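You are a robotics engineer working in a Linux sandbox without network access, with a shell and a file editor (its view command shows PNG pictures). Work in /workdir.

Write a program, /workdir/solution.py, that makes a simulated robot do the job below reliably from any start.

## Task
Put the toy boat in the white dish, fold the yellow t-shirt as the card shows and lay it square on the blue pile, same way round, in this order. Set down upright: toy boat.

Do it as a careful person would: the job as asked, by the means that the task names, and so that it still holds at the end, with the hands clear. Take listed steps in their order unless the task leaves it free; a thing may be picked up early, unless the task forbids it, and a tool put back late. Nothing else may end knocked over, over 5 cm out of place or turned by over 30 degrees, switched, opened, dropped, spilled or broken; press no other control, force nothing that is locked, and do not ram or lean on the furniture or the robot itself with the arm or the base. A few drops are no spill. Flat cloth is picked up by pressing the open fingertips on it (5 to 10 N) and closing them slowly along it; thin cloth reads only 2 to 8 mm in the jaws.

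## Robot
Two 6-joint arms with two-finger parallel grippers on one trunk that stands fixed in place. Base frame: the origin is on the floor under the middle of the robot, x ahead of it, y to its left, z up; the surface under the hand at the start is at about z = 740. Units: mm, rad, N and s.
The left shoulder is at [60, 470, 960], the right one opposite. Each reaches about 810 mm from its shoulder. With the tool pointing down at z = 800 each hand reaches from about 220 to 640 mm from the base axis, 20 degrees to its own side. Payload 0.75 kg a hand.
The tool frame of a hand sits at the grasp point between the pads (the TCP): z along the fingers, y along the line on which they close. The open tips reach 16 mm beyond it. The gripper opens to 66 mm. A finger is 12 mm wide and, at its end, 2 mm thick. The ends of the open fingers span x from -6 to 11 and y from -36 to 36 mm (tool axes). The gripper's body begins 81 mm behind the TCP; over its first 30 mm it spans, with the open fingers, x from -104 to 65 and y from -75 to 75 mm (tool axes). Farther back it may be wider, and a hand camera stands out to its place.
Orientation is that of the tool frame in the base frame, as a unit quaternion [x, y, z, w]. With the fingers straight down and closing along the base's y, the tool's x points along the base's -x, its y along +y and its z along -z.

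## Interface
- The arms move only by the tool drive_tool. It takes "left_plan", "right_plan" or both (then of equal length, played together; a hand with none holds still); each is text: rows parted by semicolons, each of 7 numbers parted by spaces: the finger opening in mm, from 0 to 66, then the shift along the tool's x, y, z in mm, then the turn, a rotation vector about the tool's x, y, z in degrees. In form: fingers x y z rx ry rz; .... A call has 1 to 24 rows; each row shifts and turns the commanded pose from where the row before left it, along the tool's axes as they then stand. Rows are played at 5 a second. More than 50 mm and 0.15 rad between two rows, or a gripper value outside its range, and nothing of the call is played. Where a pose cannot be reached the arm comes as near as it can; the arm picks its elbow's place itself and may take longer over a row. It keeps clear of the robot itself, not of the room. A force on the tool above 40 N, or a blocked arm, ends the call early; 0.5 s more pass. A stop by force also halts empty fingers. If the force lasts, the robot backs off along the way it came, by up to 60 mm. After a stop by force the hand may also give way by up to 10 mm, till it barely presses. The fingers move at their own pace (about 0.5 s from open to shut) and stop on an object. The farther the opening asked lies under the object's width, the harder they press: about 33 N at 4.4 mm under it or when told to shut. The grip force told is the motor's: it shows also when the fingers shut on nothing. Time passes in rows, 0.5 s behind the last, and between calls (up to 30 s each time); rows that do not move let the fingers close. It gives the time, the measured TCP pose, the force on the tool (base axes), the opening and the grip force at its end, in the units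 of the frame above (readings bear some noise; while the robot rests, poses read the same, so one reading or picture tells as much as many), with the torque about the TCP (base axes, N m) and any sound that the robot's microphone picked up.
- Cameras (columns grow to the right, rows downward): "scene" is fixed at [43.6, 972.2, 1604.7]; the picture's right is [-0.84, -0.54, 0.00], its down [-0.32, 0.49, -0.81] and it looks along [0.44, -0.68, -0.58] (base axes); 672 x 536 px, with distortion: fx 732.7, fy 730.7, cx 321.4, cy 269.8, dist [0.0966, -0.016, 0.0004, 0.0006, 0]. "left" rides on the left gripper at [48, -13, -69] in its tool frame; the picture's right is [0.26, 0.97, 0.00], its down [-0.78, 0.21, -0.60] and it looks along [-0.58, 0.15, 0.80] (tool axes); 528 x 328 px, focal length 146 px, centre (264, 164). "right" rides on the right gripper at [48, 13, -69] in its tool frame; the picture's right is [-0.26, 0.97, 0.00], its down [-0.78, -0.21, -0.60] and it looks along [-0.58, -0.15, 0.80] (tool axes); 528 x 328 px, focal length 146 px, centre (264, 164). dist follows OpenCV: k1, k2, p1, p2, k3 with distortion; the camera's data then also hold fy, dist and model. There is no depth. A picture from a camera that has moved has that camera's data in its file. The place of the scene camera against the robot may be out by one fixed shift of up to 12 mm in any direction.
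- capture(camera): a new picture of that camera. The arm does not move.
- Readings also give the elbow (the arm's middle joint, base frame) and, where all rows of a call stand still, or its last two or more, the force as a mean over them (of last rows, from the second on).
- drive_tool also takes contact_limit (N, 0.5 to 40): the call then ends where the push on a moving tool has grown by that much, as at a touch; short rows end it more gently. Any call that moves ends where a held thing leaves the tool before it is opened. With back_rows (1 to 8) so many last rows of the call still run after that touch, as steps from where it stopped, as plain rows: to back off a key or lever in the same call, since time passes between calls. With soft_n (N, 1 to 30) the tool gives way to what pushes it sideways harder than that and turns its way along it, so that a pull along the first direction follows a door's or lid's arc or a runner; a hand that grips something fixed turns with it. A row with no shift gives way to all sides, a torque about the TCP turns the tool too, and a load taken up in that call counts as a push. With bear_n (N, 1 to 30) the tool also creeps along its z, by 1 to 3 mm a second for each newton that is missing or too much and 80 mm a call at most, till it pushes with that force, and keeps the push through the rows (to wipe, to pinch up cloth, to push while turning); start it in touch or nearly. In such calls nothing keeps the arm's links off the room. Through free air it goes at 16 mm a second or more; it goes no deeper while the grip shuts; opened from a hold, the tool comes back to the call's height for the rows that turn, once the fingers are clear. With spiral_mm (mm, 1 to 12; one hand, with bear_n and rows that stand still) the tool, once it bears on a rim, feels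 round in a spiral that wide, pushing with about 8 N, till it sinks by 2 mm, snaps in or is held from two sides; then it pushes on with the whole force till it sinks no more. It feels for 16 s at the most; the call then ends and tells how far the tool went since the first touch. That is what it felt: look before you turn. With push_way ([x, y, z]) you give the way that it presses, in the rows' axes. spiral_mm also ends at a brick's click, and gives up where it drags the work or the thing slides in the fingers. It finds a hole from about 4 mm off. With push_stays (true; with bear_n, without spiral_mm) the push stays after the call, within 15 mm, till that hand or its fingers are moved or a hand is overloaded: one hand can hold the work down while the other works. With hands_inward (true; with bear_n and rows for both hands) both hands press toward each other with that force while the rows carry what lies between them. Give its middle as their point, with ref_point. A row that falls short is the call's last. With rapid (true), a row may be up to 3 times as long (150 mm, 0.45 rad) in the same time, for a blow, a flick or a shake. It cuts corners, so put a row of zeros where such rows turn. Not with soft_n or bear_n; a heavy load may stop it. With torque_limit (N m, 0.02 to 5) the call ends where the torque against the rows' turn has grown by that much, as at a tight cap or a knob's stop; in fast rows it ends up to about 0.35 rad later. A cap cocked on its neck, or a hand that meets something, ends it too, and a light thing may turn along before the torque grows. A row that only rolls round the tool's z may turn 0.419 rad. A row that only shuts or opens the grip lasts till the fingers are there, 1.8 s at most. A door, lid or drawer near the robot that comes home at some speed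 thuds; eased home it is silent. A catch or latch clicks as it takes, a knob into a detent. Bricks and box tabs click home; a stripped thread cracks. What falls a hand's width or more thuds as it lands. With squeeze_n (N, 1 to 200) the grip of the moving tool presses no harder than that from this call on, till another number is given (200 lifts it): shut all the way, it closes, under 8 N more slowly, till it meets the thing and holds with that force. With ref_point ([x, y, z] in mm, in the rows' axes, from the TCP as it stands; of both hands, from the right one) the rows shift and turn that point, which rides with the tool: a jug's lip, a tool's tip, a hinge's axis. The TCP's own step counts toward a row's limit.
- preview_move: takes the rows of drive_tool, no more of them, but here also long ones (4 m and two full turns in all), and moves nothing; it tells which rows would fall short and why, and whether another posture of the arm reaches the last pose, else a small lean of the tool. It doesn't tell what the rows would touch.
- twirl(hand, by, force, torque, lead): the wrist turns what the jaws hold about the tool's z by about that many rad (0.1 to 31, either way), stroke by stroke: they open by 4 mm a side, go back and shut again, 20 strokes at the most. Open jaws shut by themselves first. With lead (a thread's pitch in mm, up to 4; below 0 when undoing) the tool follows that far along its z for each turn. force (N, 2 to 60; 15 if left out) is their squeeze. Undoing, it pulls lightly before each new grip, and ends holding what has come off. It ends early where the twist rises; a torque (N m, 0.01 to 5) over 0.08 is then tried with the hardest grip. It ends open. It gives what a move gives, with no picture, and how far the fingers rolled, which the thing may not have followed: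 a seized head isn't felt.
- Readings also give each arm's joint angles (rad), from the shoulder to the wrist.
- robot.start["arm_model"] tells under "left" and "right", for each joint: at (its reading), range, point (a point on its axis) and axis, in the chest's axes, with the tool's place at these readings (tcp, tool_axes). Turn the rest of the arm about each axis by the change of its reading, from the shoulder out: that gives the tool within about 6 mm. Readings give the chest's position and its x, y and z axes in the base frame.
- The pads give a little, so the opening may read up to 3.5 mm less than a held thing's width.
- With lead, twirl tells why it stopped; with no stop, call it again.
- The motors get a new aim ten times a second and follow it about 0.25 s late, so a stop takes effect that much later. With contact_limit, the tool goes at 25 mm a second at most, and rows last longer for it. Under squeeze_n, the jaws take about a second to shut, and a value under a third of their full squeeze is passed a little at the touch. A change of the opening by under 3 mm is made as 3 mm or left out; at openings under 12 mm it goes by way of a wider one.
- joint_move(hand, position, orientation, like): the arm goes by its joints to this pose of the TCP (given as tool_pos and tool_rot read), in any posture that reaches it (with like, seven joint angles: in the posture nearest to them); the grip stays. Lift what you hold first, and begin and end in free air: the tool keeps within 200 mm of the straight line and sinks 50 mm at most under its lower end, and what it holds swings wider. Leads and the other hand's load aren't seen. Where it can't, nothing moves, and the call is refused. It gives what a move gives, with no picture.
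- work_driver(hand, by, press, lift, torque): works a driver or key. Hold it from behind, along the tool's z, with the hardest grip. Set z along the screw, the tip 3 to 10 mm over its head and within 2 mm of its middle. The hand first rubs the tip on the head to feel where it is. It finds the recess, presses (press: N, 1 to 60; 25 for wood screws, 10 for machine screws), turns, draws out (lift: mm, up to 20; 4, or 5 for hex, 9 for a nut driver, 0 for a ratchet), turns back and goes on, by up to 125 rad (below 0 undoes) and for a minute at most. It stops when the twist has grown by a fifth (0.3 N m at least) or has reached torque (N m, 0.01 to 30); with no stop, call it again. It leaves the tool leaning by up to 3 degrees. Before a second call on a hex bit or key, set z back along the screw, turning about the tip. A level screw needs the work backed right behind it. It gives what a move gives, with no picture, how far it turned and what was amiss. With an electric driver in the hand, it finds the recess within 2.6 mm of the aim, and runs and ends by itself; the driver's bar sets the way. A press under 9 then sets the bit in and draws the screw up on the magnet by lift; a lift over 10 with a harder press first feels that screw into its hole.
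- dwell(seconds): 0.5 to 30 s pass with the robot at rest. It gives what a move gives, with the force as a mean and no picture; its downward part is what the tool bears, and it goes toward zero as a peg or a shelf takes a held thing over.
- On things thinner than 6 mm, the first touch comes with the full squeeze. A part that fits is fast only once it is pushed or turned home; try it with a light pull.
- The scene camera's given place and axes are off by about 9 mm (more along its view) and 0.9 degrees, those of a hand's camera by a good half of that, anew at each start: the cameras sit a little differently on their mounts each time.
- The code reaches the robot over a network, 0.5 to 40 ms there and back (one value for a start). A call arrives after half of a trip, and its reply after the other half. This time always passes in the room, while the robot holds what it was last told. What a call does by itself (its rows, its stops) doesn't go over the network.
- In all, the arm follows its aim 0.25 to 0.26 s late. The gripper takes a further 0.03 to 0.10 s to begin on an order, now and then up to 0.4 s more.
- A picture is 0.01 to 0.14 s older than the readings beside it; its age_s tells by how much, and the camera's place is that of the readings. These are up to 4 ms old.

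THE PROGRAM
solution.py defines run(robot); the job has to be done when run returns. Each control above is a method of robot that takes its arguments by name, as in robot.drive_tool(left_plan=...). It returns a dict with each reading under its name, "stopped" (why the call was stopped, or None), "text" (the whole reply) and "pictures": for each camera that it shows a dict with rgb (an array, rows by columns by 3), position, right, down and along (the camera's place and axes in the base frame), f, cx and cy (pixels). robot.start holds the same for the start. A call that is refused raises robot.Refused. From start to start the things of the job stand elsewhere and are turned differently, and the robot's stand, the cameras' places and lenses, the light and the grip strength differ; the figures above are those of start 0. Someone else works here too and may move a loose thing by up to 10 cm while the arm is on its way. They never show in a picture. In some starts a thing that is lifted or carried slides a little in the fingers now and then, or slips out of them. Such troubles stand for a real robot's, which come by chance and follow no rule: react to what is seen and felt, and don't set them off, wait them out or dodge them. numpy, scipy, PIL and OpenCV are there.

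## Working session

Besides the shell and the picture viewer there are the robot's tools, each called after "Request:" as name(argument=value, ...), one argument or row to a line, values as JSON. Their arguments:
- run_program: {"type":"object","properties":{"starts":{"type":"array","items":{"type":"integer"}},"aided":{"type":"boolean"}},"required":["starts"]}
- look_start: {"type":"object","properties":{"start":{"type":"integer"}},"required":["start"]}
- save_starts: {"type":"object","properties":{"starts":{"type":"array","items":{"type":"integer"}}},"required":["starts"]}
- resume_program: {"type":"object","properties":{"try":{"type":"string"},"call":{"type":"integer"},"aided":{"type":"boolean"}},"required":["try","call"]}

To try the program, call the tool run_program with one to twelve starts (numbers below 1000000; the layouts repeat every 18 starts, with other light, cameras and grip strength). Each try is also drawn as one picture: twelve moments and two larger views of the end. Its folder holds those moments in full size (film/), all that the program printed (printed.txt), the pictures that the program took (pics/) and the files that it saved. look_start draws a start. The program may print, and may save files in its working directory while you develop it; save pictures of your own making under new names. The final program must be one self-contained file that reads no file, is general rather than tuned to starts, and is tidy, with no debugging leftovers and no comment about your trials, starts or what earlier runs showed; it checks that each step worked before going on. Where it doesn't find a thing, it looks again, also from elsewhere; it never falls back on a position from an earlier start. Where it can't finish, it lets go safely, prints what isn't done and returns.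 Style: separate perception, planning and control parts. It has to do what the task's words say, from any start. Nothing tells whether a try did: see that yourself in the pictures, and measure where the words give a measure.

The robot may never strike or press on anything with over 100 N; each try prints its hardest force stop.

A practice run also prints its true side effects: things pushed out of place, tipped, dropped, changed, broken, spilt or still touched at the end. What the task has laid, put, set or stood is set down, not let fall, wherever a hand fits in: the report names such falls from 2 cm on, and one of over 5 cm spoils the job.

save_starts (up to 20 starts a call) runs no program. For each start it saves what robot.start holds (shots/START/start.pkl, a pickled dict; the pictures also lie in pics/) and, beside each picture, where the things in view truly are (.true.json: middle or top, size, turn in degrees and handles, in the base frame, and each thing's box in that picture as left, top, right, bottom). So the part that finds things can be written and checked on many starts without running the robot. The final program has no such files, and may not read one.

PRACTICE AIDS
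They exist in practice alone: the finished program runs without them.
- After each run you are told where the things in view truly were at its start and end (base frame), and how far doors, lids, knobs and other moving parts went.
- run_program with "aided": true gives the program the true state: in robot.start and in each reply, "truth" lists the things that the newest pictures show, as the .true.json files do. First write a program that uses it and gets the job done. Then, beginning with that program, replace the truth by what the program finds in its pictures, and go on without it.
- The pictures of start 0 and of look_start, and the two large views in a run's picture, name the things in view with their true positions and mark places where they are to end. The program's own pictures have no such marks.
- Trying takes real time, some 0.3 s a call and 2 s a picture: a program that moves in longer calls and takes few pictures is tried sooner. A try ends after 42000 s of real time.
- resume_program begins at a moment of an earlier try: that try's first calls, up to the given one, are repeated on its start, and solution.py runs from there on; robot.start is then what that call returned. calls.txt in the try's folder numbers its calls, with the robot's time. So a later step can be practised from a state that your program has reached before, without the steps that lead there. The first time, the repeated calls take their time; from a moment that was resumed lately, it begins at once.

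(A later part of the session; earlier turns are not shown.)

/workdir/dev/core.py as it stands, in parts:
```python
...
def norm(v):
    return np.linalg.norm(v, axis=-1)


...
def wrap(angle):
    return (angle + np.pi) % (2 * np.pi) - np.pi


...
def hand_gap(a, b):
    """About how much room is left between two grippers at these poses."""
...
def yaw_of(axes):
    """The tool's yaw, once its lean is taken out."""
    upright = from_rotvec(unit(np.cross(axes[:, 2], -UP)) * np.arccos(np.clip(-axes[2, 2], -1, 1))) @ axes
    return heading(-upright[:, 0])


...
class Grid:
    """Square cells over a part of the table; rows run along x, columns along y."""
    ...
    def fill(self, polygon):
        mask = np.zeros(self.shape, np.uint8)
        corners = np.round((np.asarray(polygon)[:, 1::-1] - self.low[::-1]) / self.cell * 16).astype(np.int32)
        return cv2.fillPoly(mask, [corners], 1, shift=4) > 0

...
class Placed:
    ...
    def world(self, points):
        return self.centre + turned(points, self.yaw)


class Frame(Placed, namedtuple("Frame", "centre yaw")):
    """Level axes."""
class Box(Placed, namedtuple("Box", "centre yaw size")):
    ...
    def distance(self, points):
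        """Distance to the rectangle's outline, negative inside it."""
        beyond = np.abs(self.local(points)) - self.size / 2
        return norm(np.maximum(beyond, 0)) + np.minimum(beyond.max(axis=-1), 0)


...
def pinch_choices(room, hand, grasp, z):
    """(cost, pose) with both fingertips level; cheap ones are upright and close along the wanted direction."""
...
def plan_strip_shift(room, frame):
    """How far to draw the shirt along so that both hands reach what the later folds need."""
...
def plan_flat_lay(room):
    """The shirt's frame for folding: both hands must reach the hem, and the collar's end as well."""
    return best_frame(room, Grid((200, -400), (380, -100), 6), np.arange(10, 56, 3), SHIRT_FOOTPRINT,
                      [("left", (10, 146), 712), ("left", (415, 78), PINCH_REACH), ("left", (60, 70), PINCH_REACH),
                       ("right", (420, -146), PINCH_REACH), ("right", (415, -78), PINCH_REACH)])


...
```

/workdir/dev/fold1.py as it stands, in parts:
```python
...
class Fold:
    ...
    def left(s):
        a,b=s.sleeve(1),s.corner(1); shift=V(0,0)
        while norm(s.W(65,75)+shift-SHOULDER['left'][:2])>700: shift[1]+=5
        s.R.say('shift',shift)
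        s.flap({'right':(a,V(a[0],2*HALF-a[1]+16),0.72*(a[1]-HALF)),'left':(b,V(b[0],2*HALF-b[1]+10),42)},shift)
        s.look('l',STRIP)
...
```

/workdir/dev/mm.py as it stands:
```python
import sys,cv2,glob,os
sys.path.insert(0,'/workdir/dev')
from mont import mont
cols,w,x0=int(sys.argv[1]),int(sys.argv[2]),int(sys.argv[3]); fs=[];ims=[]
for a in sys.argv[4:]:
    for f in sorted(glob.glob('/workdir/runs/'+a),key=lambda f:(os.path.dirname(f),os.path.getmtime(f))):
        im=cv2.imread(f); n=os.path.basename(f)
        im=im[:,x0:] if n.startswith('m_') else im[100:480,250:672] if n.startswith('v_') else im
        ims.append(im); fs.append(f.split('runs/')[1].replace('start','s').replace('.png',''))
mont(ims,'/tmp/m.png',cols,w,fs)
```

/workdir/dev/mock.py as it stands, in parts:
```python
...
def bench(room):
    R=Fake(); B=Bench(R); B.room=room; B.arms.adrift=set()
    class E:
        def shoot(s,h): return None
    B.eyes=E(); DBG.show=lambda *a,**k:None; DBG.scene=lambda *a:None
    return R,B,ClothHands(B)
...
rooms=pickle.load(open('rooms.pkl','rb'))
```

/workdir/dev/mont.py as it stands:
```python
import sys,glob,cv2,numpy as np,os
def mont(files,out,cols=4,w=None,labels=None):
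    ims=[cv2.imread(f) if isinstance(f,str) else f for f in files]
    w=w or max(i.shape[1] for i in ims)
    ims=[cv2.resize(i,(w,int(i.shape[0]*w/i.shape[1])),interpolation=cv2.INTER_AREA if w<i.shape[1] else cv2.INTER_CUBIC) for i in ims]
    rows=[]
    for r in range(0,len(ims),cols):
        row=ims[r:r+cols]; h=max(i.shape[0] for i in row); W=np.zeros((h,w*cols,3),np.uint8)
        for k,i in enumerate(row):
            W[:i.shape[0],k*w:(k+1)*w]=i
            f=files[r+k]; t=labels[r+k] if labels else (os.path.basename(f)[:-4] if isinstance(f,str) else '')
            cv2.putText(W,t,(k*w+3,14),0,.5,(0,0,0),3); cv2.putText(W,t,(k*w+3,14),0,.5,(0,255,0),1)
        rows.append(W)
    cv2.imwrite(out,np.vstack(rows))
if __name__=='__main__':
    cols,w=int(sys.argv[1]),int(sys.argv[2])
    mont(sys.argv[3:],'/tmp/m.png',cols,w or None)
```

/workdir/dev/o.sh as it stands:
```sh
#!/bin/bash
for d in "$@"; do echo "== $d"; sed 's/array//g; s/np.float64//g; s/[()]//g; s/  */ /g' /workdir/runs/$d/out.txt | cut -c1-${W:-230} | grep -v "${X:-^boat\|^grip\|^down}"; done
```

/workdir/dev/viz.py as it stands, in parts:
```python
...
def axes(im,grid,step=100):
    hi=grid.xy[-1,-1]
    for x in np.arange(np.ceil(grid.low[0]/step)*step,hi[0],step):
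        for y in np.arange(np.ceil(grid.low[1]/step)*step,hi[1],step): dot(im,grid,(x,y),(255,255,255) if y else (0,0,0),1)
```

```bash
cd /workdir; dev/o.sh 024_start2; ls runs/024_start2; python3 dev/mm.py 4 480 0 '024_start2/[mv]_*.png'
```

```text
== 024_start2
frame [ 244.2 -300.9] 35.2 40:127/140 80:195/171 120:240/202 160:215/186 200:158/150 240:156/152 280:157/154 320:156/156 360:154/157 400:155/153
[11 t=180.1 r=9] 01flat [[510.0, 60.0, 749.0], [677.0, -183.0, 749.0], [441.0, -377.0, 741.0], [203.0, -42.0, 741.0]] [259.0, -291.0, 742.0] 772.0
 shut 1.7 'right', 3.6, 28.9, [ 656.9, -175.4, 740. ], [3. , 3.2, 7.7], 35, 24
frame [ 253.5 -297.2] 34.3 40:140/133 80:206/167 120:241/187 160:211/178 200:159/119 240:159/106 280:158/91 320:157/79 360:156/74 400:155/67
[25 t=198.4 r=129] 02r1 [[523.0, 59.0, 750.0], [609.0, -108.0, 753.0], [462.0, -364.0, 741.0], [208.0, -41.0, 741.0]] [266.0, -292.0, 742.0] 775.0
 shut 1.5 'right', 3.0, 33.2, [ 464., -370., 740.], [-2. , 0.5, 4.2], 34, 0
frame [ 253.7 -298. ] 34.4 40:140/96 80:205/98 120:243/99 160:211/102 200:159/99 240:159/98 280:158/91 320:157/86 360:156/78 400:155/71
[39 t=216.5 r=284] 03r2 [[523.0, 59.0, 750.0], [600.0, -91.0, 764.0], [372.0, -241.0, 747.0], [208.0, -41.0, 741.0]] [267.0, -292.0, 742.0] 787.0
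 shut 1.6 'right', 2.6, 30.8, [222., -42., 740.], [1.4, 1.4, 4.2], 19, 31 'left', 2.6, 22.5, [515.7, 52.5, 740. ], [ 4.2, -5.5, 4.8], 4, 14
frame [ 253.7 -287.2] 34.7 40:89/91 80:93/94 120:93/97 160:92/98 200:76/96 240:94/92 280:93/87 320:93/79 360:91/71 400:90/62
[56 t=244.8 r=524] 04strip [[585.0, -27.0, 750.0], [592.0, -70.0, 765.0], [371.0, -231.0, 747.0], [349.0, -245.0, 769.0]] [263.0, -277.0, 743.0] 783.0
hem {'left': [416.9, 73.7], 'right': [413.6, -45.8]}
 shut 2.3 'left', 5.6, 4.5, [554.7, 10.5, 740. ], [ 0.8, -9.9, 8.1], -55, 38 'right', 4.3, 33.0, [620. , -89.7, 740. ], [1.3, 6.3, 8.7], 35, 24
[64 t=259.8 r=772] hemdown [[307.0, -198.0, 792.0], [339.0, -261.0, 792.0], [375.0, -233.0, 747.0], [344.0, -251.0, 762.0]] [266.0, -273.0, 744.0] [ 276.2 -177.1 773.9] [ 352. -270.2 784. ] [3.3, 4.3]
package Boxcentre=[ 343.8, -228.8], yaw=0.5232783307401352, size=[206. , 192.4]
[71 t=272.7 r=863] 06package [[297.0, -227.0, 779.0], [322.0, -264.0, 793.0], [375.0, -233.0, 747.0], [347.0, -249.0, 764.0]] [266.0, -273.0, 743.0] 802.0
[72 t=272.7 r=865] end [[297.0, -227.0, 779.0], [322.0, -264.0, 793.0], [375.0, -233.0, 747.0], [347.0, -249.0, 764.0]] [266.0, -273.0, 743.0] [325.1 369.7 976.8] [ 325.7 -240.6 1046.3] [24.4, 66.0]
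 shut 1.9 'left', 5.0, 8.0, [ 385.5, -119.1, 740. ], [-0.6, -8.4, 6.6], -60, 24 'right', 7.9, 12.7, [ 459.7, -247.6, 740. ], [ 3.8, -0.7, 10.3], 120, 14
pile lay Boxcentre=[356.5, 195. ], yaw=0.2003985443916913, size=[223.3, 179.3] Boxcentre=[356.5, 195. ], yaw=0.2003985443916913, size=[223.3, 179.3] 0.0
[80 t=285.5 r=1048] up [[266.0, -211.0, 827.0], [321.0, -296.0, 836.0], [330.0, -256.0, 927.0], [306.0, -280.0, 895.0]] [329.0, -255.0, 808.0] [ 276.6 -178.6 980.7] [ 355.6 -308.4 1007. ] [4.6, 7.3]
[82 t=289.2 r=1105] over [[439.0, 283.0, 843.0], [464.0, 182.0, 839.0], [473.0, 205.0, 935.0], [448.0, 196.0, 899.0]] [492.0, 221.0, 821.0] [ 452.6 287.4 1004. ] [ 481.7 138.7 1007.4] [4.6, 6.9]
laid [11.4, -5.2, 2.3], 4.6 [ 7.7, -2.4, -0.8], 7.3
on pile Boxcentre=[339.1, 193.7], yaw=0.32175057275673646, size=[232.1, 204.9] Boxcentre=[356.5, 195. ], yaw=0.2003985443916913, size=[223.3, 179.3]
[90 t=300.8 r=1213] 10pile [[382.0, 291.0, 785.0], [408.0, 175.0, 801.0], [345.0, 178.0, 803.0], [363.0, 193.0, 787.0]] [440.0, 220.0, 783.0] 822.0
[91 t=300.8 r=1214] laid [[382.0, 291.0, 785.0], [408.0, 175.0, 801.0], [345.0, 178.0, 803.0], [363.0, 193.0, 787.0]] [440.0, 220.0, 783.0] [ 337.7 198.1 1067.3] [ 333.6 -367.8 980.1] [65.7, 44.2]
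[91 t=300.8 r=1214] end
bench.pkl
calls.log
calls.txt
film
film.png
m_01flat.png
m_02r1.png
m_03r2.png
m_04strip.png
m_06package.png
m_10pile.png
out.txt
pics
printed.txt
s_01flat.pkl
s_02r1.pkl
s_03r2.pkl
s_04strip.pkl
s_06package.pkl
s_10pile.pkl
solution.py
texts.log
v_05hemdown.png
v_07end.png
v_08up.png
v_09over.png
v_11laid.png
```

View /tmp/m.png

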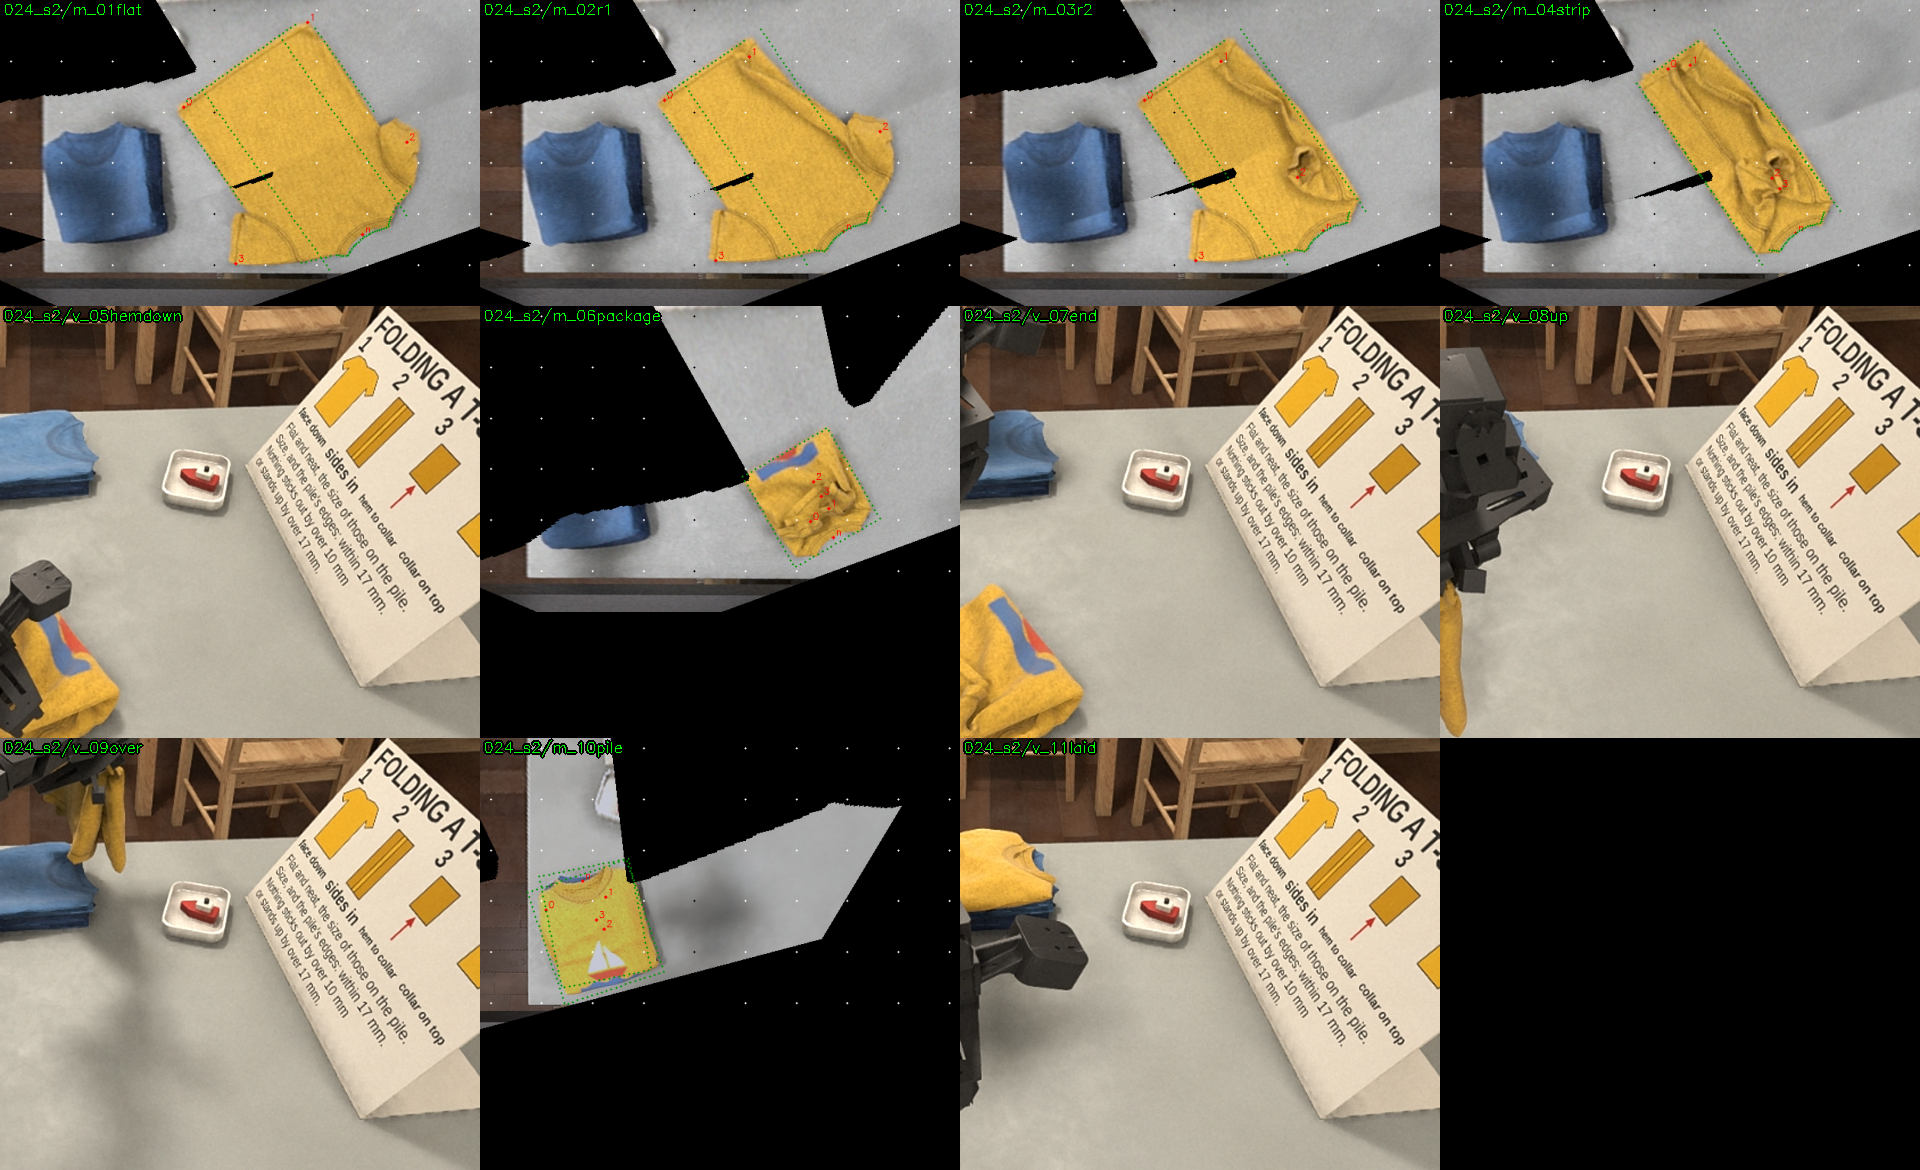

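```bash
cd /workdir; ls runs/024_start2/film runs/024_start2/pics | head -60; python3 - <<'E'
import cv2,glob,numpy as np
f=sorted(glob.glob('runs/024_start2/pics/*left.png'))[-1]
a=cv2.imread(f); b=cv2.imread('runs/024_start2/v_11laid.png')[60:260,0:200]; c=cv2.imread('runs/024_start2/m_10pile.png'); print(c.shape)
a=cv2.resize(a,None,fx=2.4,fy=2.4,interpolation=cv2.INTER_CUBIC); b=cv2.resize(b,(787,787),interpolation=cv2.INTER_CUBIC)
cv2.imwrite('/tmp/m.png',np.hstack([a,b]))
E
```

```text
runs/024_start2/film:
00_172s.png
01_182s.png
02_193s.png
03_215s.png
04_230s.png
05_243s.png
06_260s.png
07_260s.png
08_273s.png
09_289s.png
10_301s.png
11_301s.png

runs/024_start2/pics:
167_right.json
167_right.png
169_left.json
169_left.png
170_right.json
170_right.png
176_right.json
176_right.png
178_right.json
178_right.png
192_right.json
192_right.png
194_right.json
194_right.png
208_right.json
208_right.png
210_right.json
210_right.png
227_right.json
227_right.png
229_right.json
229_right.png
238_scene.json
238_scene.png
245_right.json
245_right.png
246_scene.json
246_scene.png
254_scene.json
254_scene.png
256_scene.json
256_scene.png
264_left.json
264_left.png
265_scene.json
265_scene.png
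(401, 628, 3)
```

View /tmp/m.png

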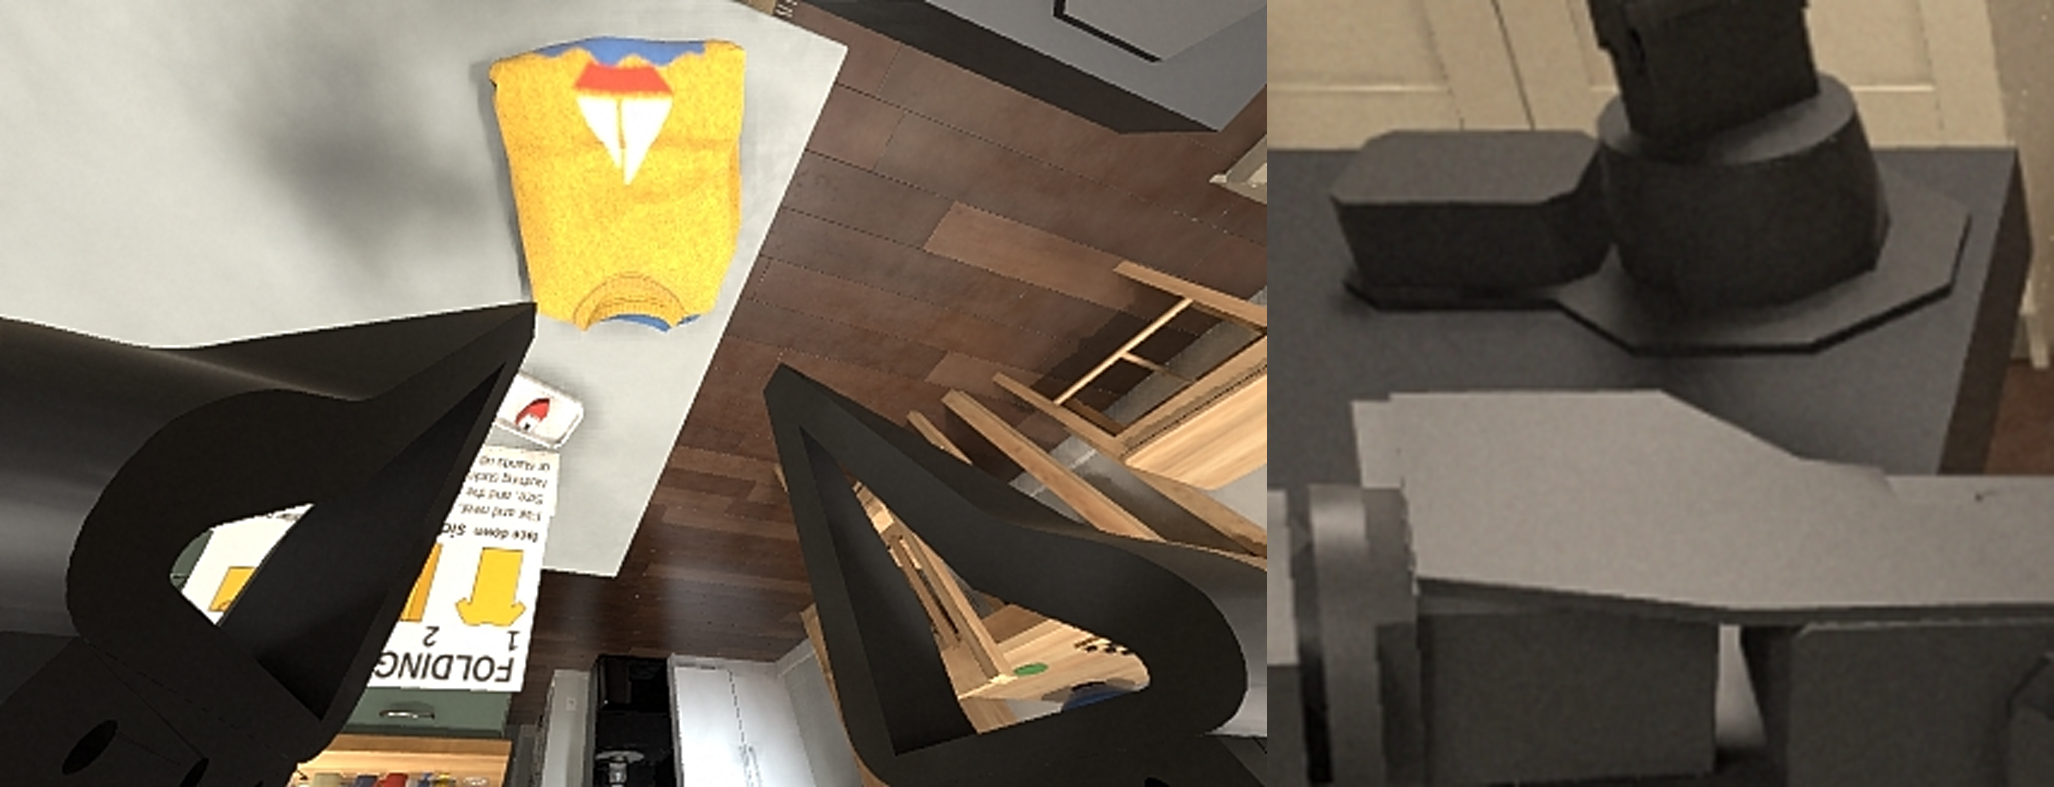

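View /workdir/runs/024_start2/film.png

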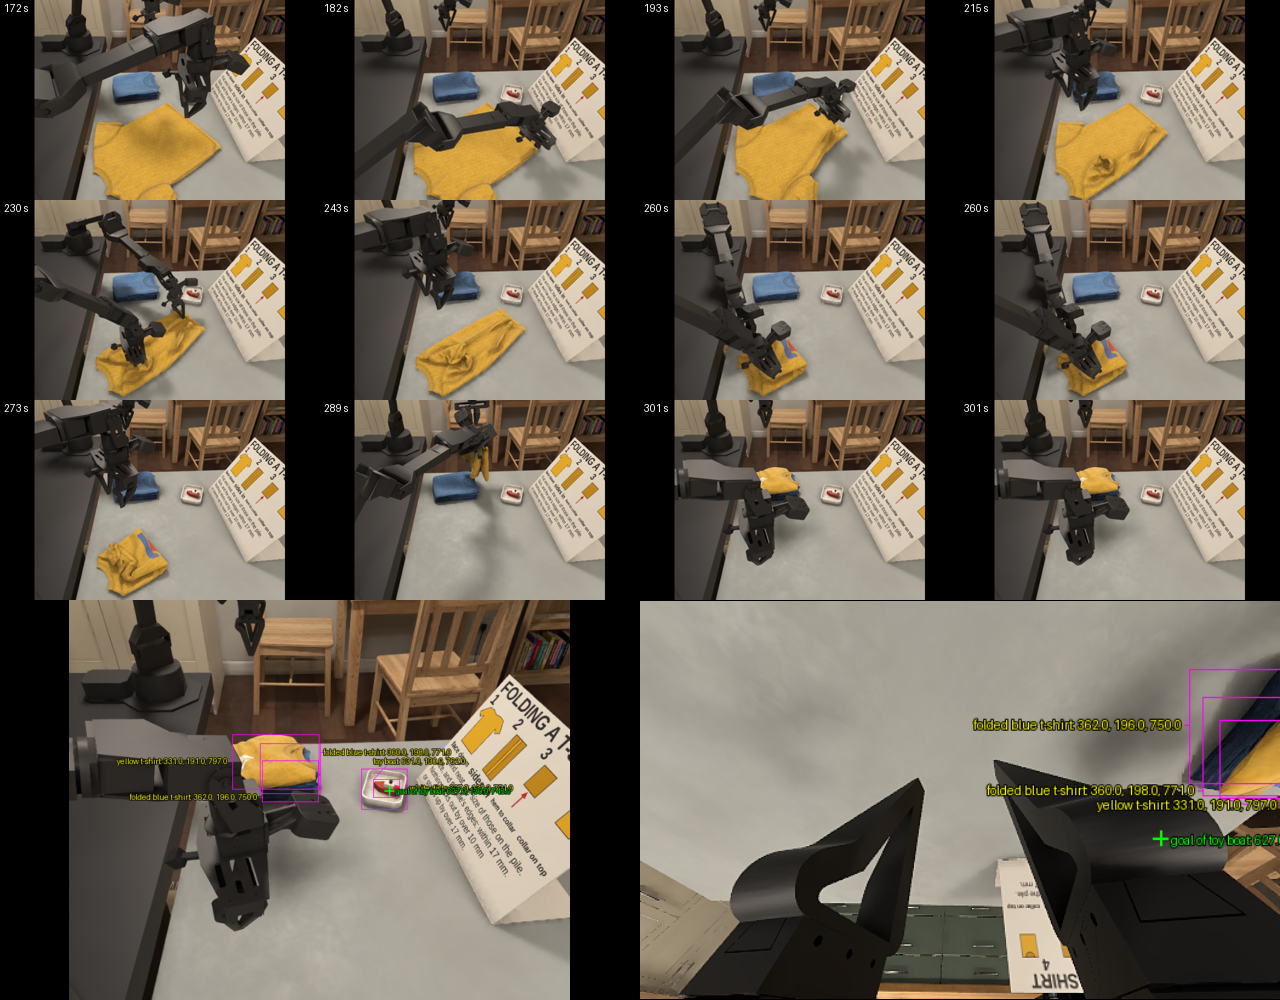

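```bash
cd /workdir; python3 - <<'E'
import json
for l in open('runs/024_start2/calls.log'):
    d=json.loads(l)
    if d.get('shirt'): s=d['shirt']; print(d['n'],{k:v for k,v in s.items() if k not in('box','name','own_corners')})
E
cat shots/2/pics/*scene*.true.json 2>/dev/null | head -c 2500; ls shots shots/2; cat dev/mm.py; python3 dev/mm.py 3 640 0 '024_start2/m_0[346]*.png'
```

```text
2 {'centre': [413.0, -177.0, 744.0], 'corners': [[677.0, -183.0, 749.0], [505.0, 70.0, 745.0], [201.0, -39.0, 748.0], [361.0, -392.0, 750.0]], 'top_z': 772.0, 'lies_open': 0.94, 'neck': [259.0, -291.0, 742.0]}
3 {'centre': [413.0, -177.0, 744.0], 'corners': [[677.0, -183.0, 749.0], [505.0, 70.0, 745.0], [201.0, -39.0, 748.0], [361.0, -392.0, 750.0]], 'top_z': 772.0, 'lies_open': 0.94, 'neck': [259.0, -291.0, 742.0]}
9 {'centre': [413.0, -177.0, 744.0], 'corners': [[677.0, -183.0, 749.0], [505.0, 70.0, 745.0], [201.0, -39.0, 748.0], [361.0, -392.0, 750.0]], 'top_z': 772.0, 'lies_open': 0.94, 'neck': [259.0, -291.0, 742.0]}
11 {'centre': [413.0, -177.0, 744.0], 'corners': [[677.0, -183.0, 749.0], [505.0, 70.0, 745.0], [201.0, -39.0, 748.0], [361.0, -392.0, 750.0]], 'top_z': 772.0, 'lies_open': 0.94, 'neck': [259.0, -291.0, 742.0]}
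23 {'centre': [418.0, -170.0, 746.0], 'corners': [[646.0, -112.0, 747.0], [527.0, 65.0, 748.0], [211.0, -28.0, 748.0], [282.0, -344.0, 752.0]], 'top_z': 775.0, 'lies_open': 0.83, 'neck': [266.0, -292.0, 742.0]}
25 {'centre': [418.0, -170.0, 746.0], 'corners': [[646.0, -112.0, 747.0], [527.0, 65.0, 748.0], [211.0, -28.0, 748.0], [282.0, -344.0, 752.0]], 'top_z': 775.0, 'lies_open': 0.83, 'neck': [266.0, -292.0, 742.0]}
37 {'centre': [410.0, -160.0, 746.0], 'corners': [[646.0, -113.0, 747.0], [518.0, 69.0, 749.0], [208.0, -39.0, 749.0], [328.0, -364.0, 752.0]], 'top_z': 787.0, 'lies_open': 0.76, 'neck': [267.0, -292.0, 742.0]}
39 {'centre': [410.0, -160.0, 746.0], 'corners': [[646.0, -113.0, 747.0], [518.0, 69.0, 749.0], [208.0, -39.0, 749.0], [328.0, -364.0, 752.0]], 'top_z': 787.0, 'lies_open': 0.76, 'neck': [267.0, -292.0, 742.0]}
54 {'centre': [422.0, -170.0, 749.0], 'corners': [[641.0, -93.0, 748.0], [555.0, 31.0, 750.0], [220.0, -204.0, 751.0], [322.0, -351.0, 751.0]], 'top_z': 783.0, 'lies_open': 0.53, 'neck': [263.0, -277.0, 743.0]}
56 {'centre': [422.0, -170.0, 749.0], 'corners': [[641.0, -93.0, 748.0], [555.0, 31.0, 750.0], [220.0, -204.0, 751.0], [322.0, -351.0, 751.0]], 'top_z': 783.0, 'lies_open': 0.53, 'neck': [263.0, -277.0, 743.0]}
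64 {'centre': [354.0, -223.0, 758.0], 'corners': [[466.0, -264.0, 773.0], [379.0, -108.0, 762.0], [226.0, -200.0, 751.0], [320.0, -349.0, 751.0]], 'top_z': 802.0, 'lies_open': 0.25, 'neck': [266.0, -273.0, 744.0]}
71 {'centre': [355.0, -222.0, 757.0], 'corners': [[471.0, -262.0, 769.0], [382.0, -106.0, 768.0], [226.0, -200.0, 751.0], [320.0, -349.0, 751.0]], 'top_z': 802.0, 'lies_open': 0.26, 'neck': [266.0, -273.0, 743.0]}
72 {'centre': [355.0, -222.0, 757.0], 'corners': [[471.0, -262.0, 769.0], [382.0, -106.0, 768.0], [226.0, -200.0, 751.0], [320.0, -349.0, 751.0]], 'top_z': 802.0, 'lies_open': 0.26, 'neck': [266.0, -273.0, 743.0]}
80 {'centre': [311.0, -252.0, 925.0], 'corners': [[372.0, -326.0, 1006.0], [267.0, -156.0, 1000.0], [221.0, -198.0, 845.0], [296.0, -340.0, 852.0]], 'top_z': 1026.0, 'lies_open': 0.1, 'neck': [329.0, -255.0, 808.0]}
82 {'centre': [464.0, 216.0, 935.0], 'corners': [[509.0, 131.0, 851.0], [448.0, 311.0, 1005.0], [393.0, 295.0, 864.0], [436.0, 138.0, 867.0]], 'top_z': 1035.0, 'lies_open': 0.1, 'neck': [492.0, 221.0, 821.0]}
90 {'centre': [331.0, 191.0, 797.0], 'corners': [[463.0, 126.0, 788.0], [417.0, 305.0, 787.0], [220.0, 248.0, 798.0], [272.0, 80.0, 805.0]], 'top_z': 822.0, 'lies_open': 0.3, 'neck': [440.0, 220.0, 783.0]}
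91 {'centre': [331.0, 191.0, 797.0], 'corners': [[463.0, 126.0, 788.0], [417.0, 305.0, 787.0], [220.0, 248.0, 798.0], [272.0, 80.0, 805.0]], 'top_z': 822.0, 'lies_open': 0.3, 'neck': [440.0, 220.0, 783.0]}
{"time_s": 0.0, "things": [{"name": "toy boat", "centre": [470.0, -258.0, 757.0], "size": [60.0, 28.0, 35.0], "yaw": 90.0, "tilt": 0, "foot_top_z": [740.0, 775.0], "box": [344, 426, 370, 474]}, {"name": "white dish", "top": [627.0, 130.0, 745.0], "size": [108.0, 84.0], "yaw": -109.0}, {"name": "yellow t-shirt", "centre": [367.0, -85.0, 768.0], "corners": [[471.0, -156.0, 747.0], [392.0, 12.0, 778.0], [294.0, 10.0, 753.0], [329.0, -191.0, 751.0]], "top_z": 813.0, "own_corners": [[309.0, -55.0, 742.0], [319.0, -146.0, 742.0], [343.0, -179.0, 741.0], [341.0, 5.0, 741.0]], "lies_open": 0.2, "neck": [461.0, -126.0, 742.0], "box": [209, 289, 353, 415]}, {"name": "folded blue t-shirt", "centre": [360.0, 198.0, 771.0], "size": [189.0, 229.0, 21.0], "yaw": -80.0, "tilt": 0, "foot_top_z": [761.0, 782.0], "box": [210, 191, 337, 264]}, {"name": "folded blue t-shirt", "centre": [362.0, 196.0, 750.0], "size": [189.0, 229.0, 21.0], "yaw": -82.0, "tilt": 0, "foot_top_z": [738.0, 762.0], "box": [209, 215, 334, 275]}, {"name": "white dish", "centre": [627.0, 130.0, 751.0], "size": [120.0, 95.0, 22.0], "yaw": -109.0, "tilt": 0, "foot_top_z": [740.0, 762.0], "box": [392, 226, 453, 280]}]}shots:
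0
1
10
11
12
13
14
15
16
17
2
3
4
5
6
7
8
9

shots/2:
pics
start.pkl
import sys,cv2,glob,os
sys.path.insert(0,'/workdir/dev')
from mont import mont
cols,w,x0=int(sys.argv[1]),int(sys.argv[2]),int(sys.argv[3]); fs=[];ims=[]
for a in sys.argv[4:]:
    for f in sorted(glob.glob('/workdir/runs/'+a),key=lambda f:(os.path.dirname(f),os.path.getmtime(f))):
        im=cv2.imread(f); n=os.path.basename(f)
        im=im[:,x0:] if n.startswith('m_') else im[100:480,250:672] if n.startswith('v_') else im
        ims.append(im); fs.append(f.split('runs/')[1].replace('start','s').replace('.png',''))
mont(ims,'/tmp/m.png',cols,w,fs)
```

View /tmp/m.png

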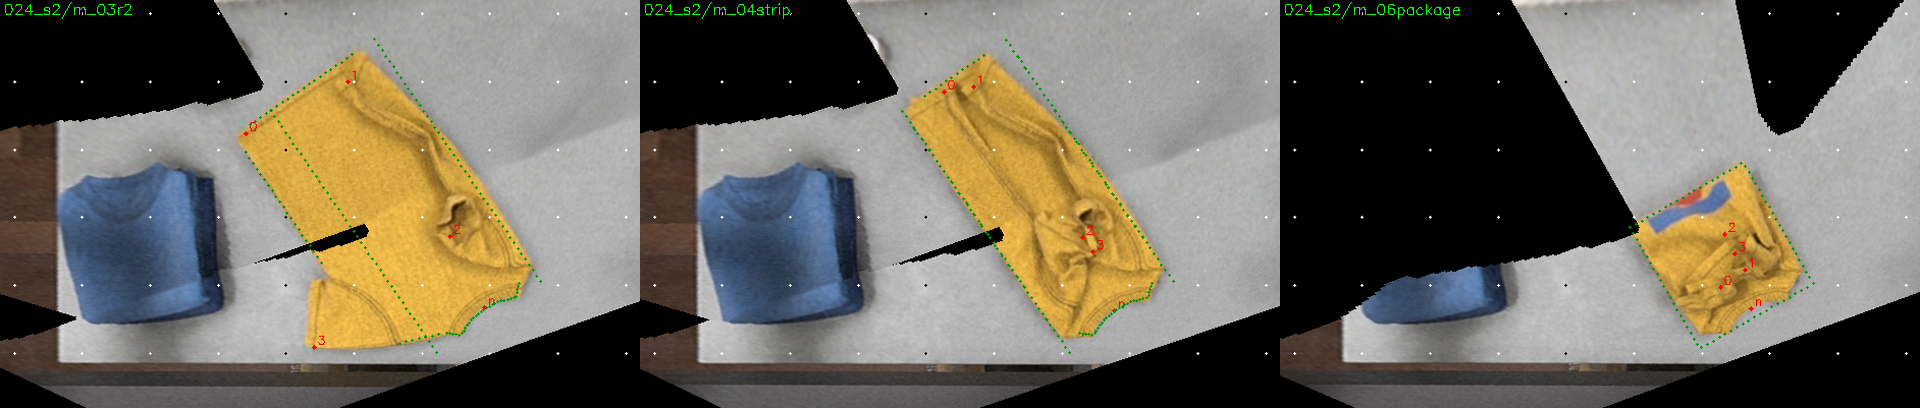

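```bash
cd /workdir/dev; cat > t15.py <<'E'
from mock import *
for s,(room,heap) in rooms.items():
    room=room._replace(pile_z=782.); R,B,C=bench(room)
    with contextlib.redirect_stdout(io.StringIO()): f=plan_flat_lay(room); f=Frame(f.centre+(8,-12),f.yaw+0.03); sh=plan_strip_shift(room,f); f=Frame(f.centre+sh,f.yaw)
    out=[]
    for half in (60,68):
        g={"left": Grasp(f.world((418,half)), f.yaw + np.pi, f.yaw - 1.2),"right": Grasp(f.world((418,-half)), f.yaw + np.pi / 2, f.yaw)}
        ch={h:pinch_choices(room,h,g[h],740.) for h in g}
        best=max(((hand_gap(a[1],b[1]),a[1],b[1]) for a in ch['left'][::2] for b in ch['right'][::2]),key=lambda x:x[0],default=None)
        d=lambda p:'%d/%d'%(np.degrees(wrap(yaw_of(p.R)-f.yaw)),np.degrees(np.arccos(-p.R[2,2])))
        out.append('%d %d gap %.0f %s %s'%(len(ch['left']),len(ch['right']),best[0],d(best[1]),d(best[2])) if best else 'none %s'%[len(c) for c in ch.values()])
    print(s,f.centre,round(np.degrees(f.yaw)),sh,'pile %.0f'%room.pile.distance(g['left'].point),'reach',[round(norm(g[h].point-SHOULDER[h][:2])) for h in g],out)
E
python3 t15.py
```

```text
0 [ 238. -242.] 30 [ 0. 20.] pile 211 reach [675, 687] ['21 26 gap 34 -90/37 30/48', '24 26 gap 37 -59/44 30/48']
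1 [ 238. -242.] 30 [ 0. 20.] pile 209 reach [675, 687] ['22 26 gap 59 -105/44 30/48', '28 26 gap 66 -105/41 30/48']
2 [ 238. -276.] 33 [ 0. 10.] pile 139 reach [676, 673] ['15 37 gap 46 -90/37 45/48', '13 34 gap 42 -75/41 14/24']
3 [ 208. -266.] 27 [ 0. 50.] pile 225 reach [692, 644] ['none [0, 35]', 'none [0, 31]']
4 [ 218. -344.] 36 [ 10. -10.] pile 54 reach [689, 623] ['4 74 gap 23 -60/44 30/37', '5 72 gap 46 -60/48 30/37']
5 [ 238. -242.] 30 [ 0. 20.] pile 227 reach [675, 687] ['19 26 gap 30 -74/41 30/48', '25 26 gap 21 -74/30 30/48']
6 [ 238. -272.] 33 [ 0. 20.] pile 131 reach [673, 675] ['12 32 gap 18 -90/30 30/48', '11 32 gap 37 -75/37 30/48']
7 [ 238. -242.] 30 [ 0. 20.] pile 250 reach [675, 687] ['28 26 gap 59 -105/44 30/48', '35 26 gap 83 -105/48 30/48']
8 [ 238. -242.] 30 [ 0. 20.] pile 285 reach [675, 687] ['28 26 gap 59 -105/44 30/48', '35 26 gap 83 -105/48 30/48']
9 [ 238. -242.] 30 [ 0. 20.] pile 216 reach [675, 687] ['19 26 gap 30 -74/41 30/48', '24 26 gap 37 -59/44 30/48']
10 [ 238. -242.] 30 [ 0. 20.] pile 211 reach [675, 687] ['28 26 gap 59 -105/44 30/48', '35 26 gap 83 -105/48 30/48']
11 [ 238. -298.] 36 [0. 0.] pile 230 reach [669, 664] ['19 47 gap 30 -90/30 45/48', '23 48 gap 43 -74/41 30/44']
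12 [ 230. -218.] 27 [10. 50.] pile 194 reach [675, 688] ['9 8 gap 0 -45/30 -15/34', '11 9 gap 0 -60/24 -15/34']
13 [ 238. -242.] 30 [ 0. 20.] pile 195 reach [675, 687] ['19 26 gap 30 -74/41 30/48', '28 26 gap 75 -90/48 30/48']
14 [ 242. -292.] 33 [10.  0.] pile 100 reach [690, 668] ['none [0, 43]', 'none [0, 42]']
15 [ 238. -242.] 30 [ 0. 20.] pile 243 reach [675, 687] ['19 26 gap 30 -74/41 30/48', '25 26 gap 21 -74/30 30/48']
16 [ 232. -276.] 33 [ 0. 10.] pile 208 reach [672, 668] ['14 37 gap 32 -60/48 30/44', '17 35 gap 26 -45/48 30/44']
17 [ 238. -242.] 30 [ 0. 20.] pile 223 reach [675, 687] ['24 26 gap 59 -105/44 30/48', '28 26 gap 66 -105/41 30/48']
```

```bash
cd /workdir/dev; cat > t16.py <<'E'
from mock import *
G=Grid((120,-520),(900,560),2.5); ims=[]
for s in map(int,sys.argv[1:]):
    room,heap=rooms[s]; room=room._replace(pile_z=782.)
    with contextlib.redirect_stdout(io.StringIO()): f0=plan_flat_lay(room); f=Frame(f0.centre+(8,-12),f0.yaw+0.03); sh=plan_strip_shift(room,f); f=Frame(f.centre+sh,f.yaw)
    m=np.ones(G.shape+(3,))*0.5; m[G.fill(room.table)]=1
    m[G.fill(f0.world(SHIRT_FOOTPRINT))]=(1,1,.6); m[G.fill(f.world([(0,93),(432,82),(432,-82),(0,-93)]))]=(1,.8,.2)
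    m[room.pile.distance(G.xy)<0]=(.3,.4,1); m[room.dish.distance(G.xy)<0]=(1.3,1.3,1.3); m[room.card.distance(G.xy)<0]=(.8,.6,.4)
    for h in HANDS:
        for r in (640,720): m[np.abs(norm(G.xy-SHOULDER[h][:2])-r)<2]=(1,0,0) if h=='left' else (0,.6,0)
    im=top(m.astype(np.float32),scale=190); axes(im,G); ims.append(im)
from mont import mont
mont(ims,'/tmp/m.png',3,560,sys.argv[1:])
E
python3 t16.py 3 4 12 14 6 8
```

```text
(no output)
```

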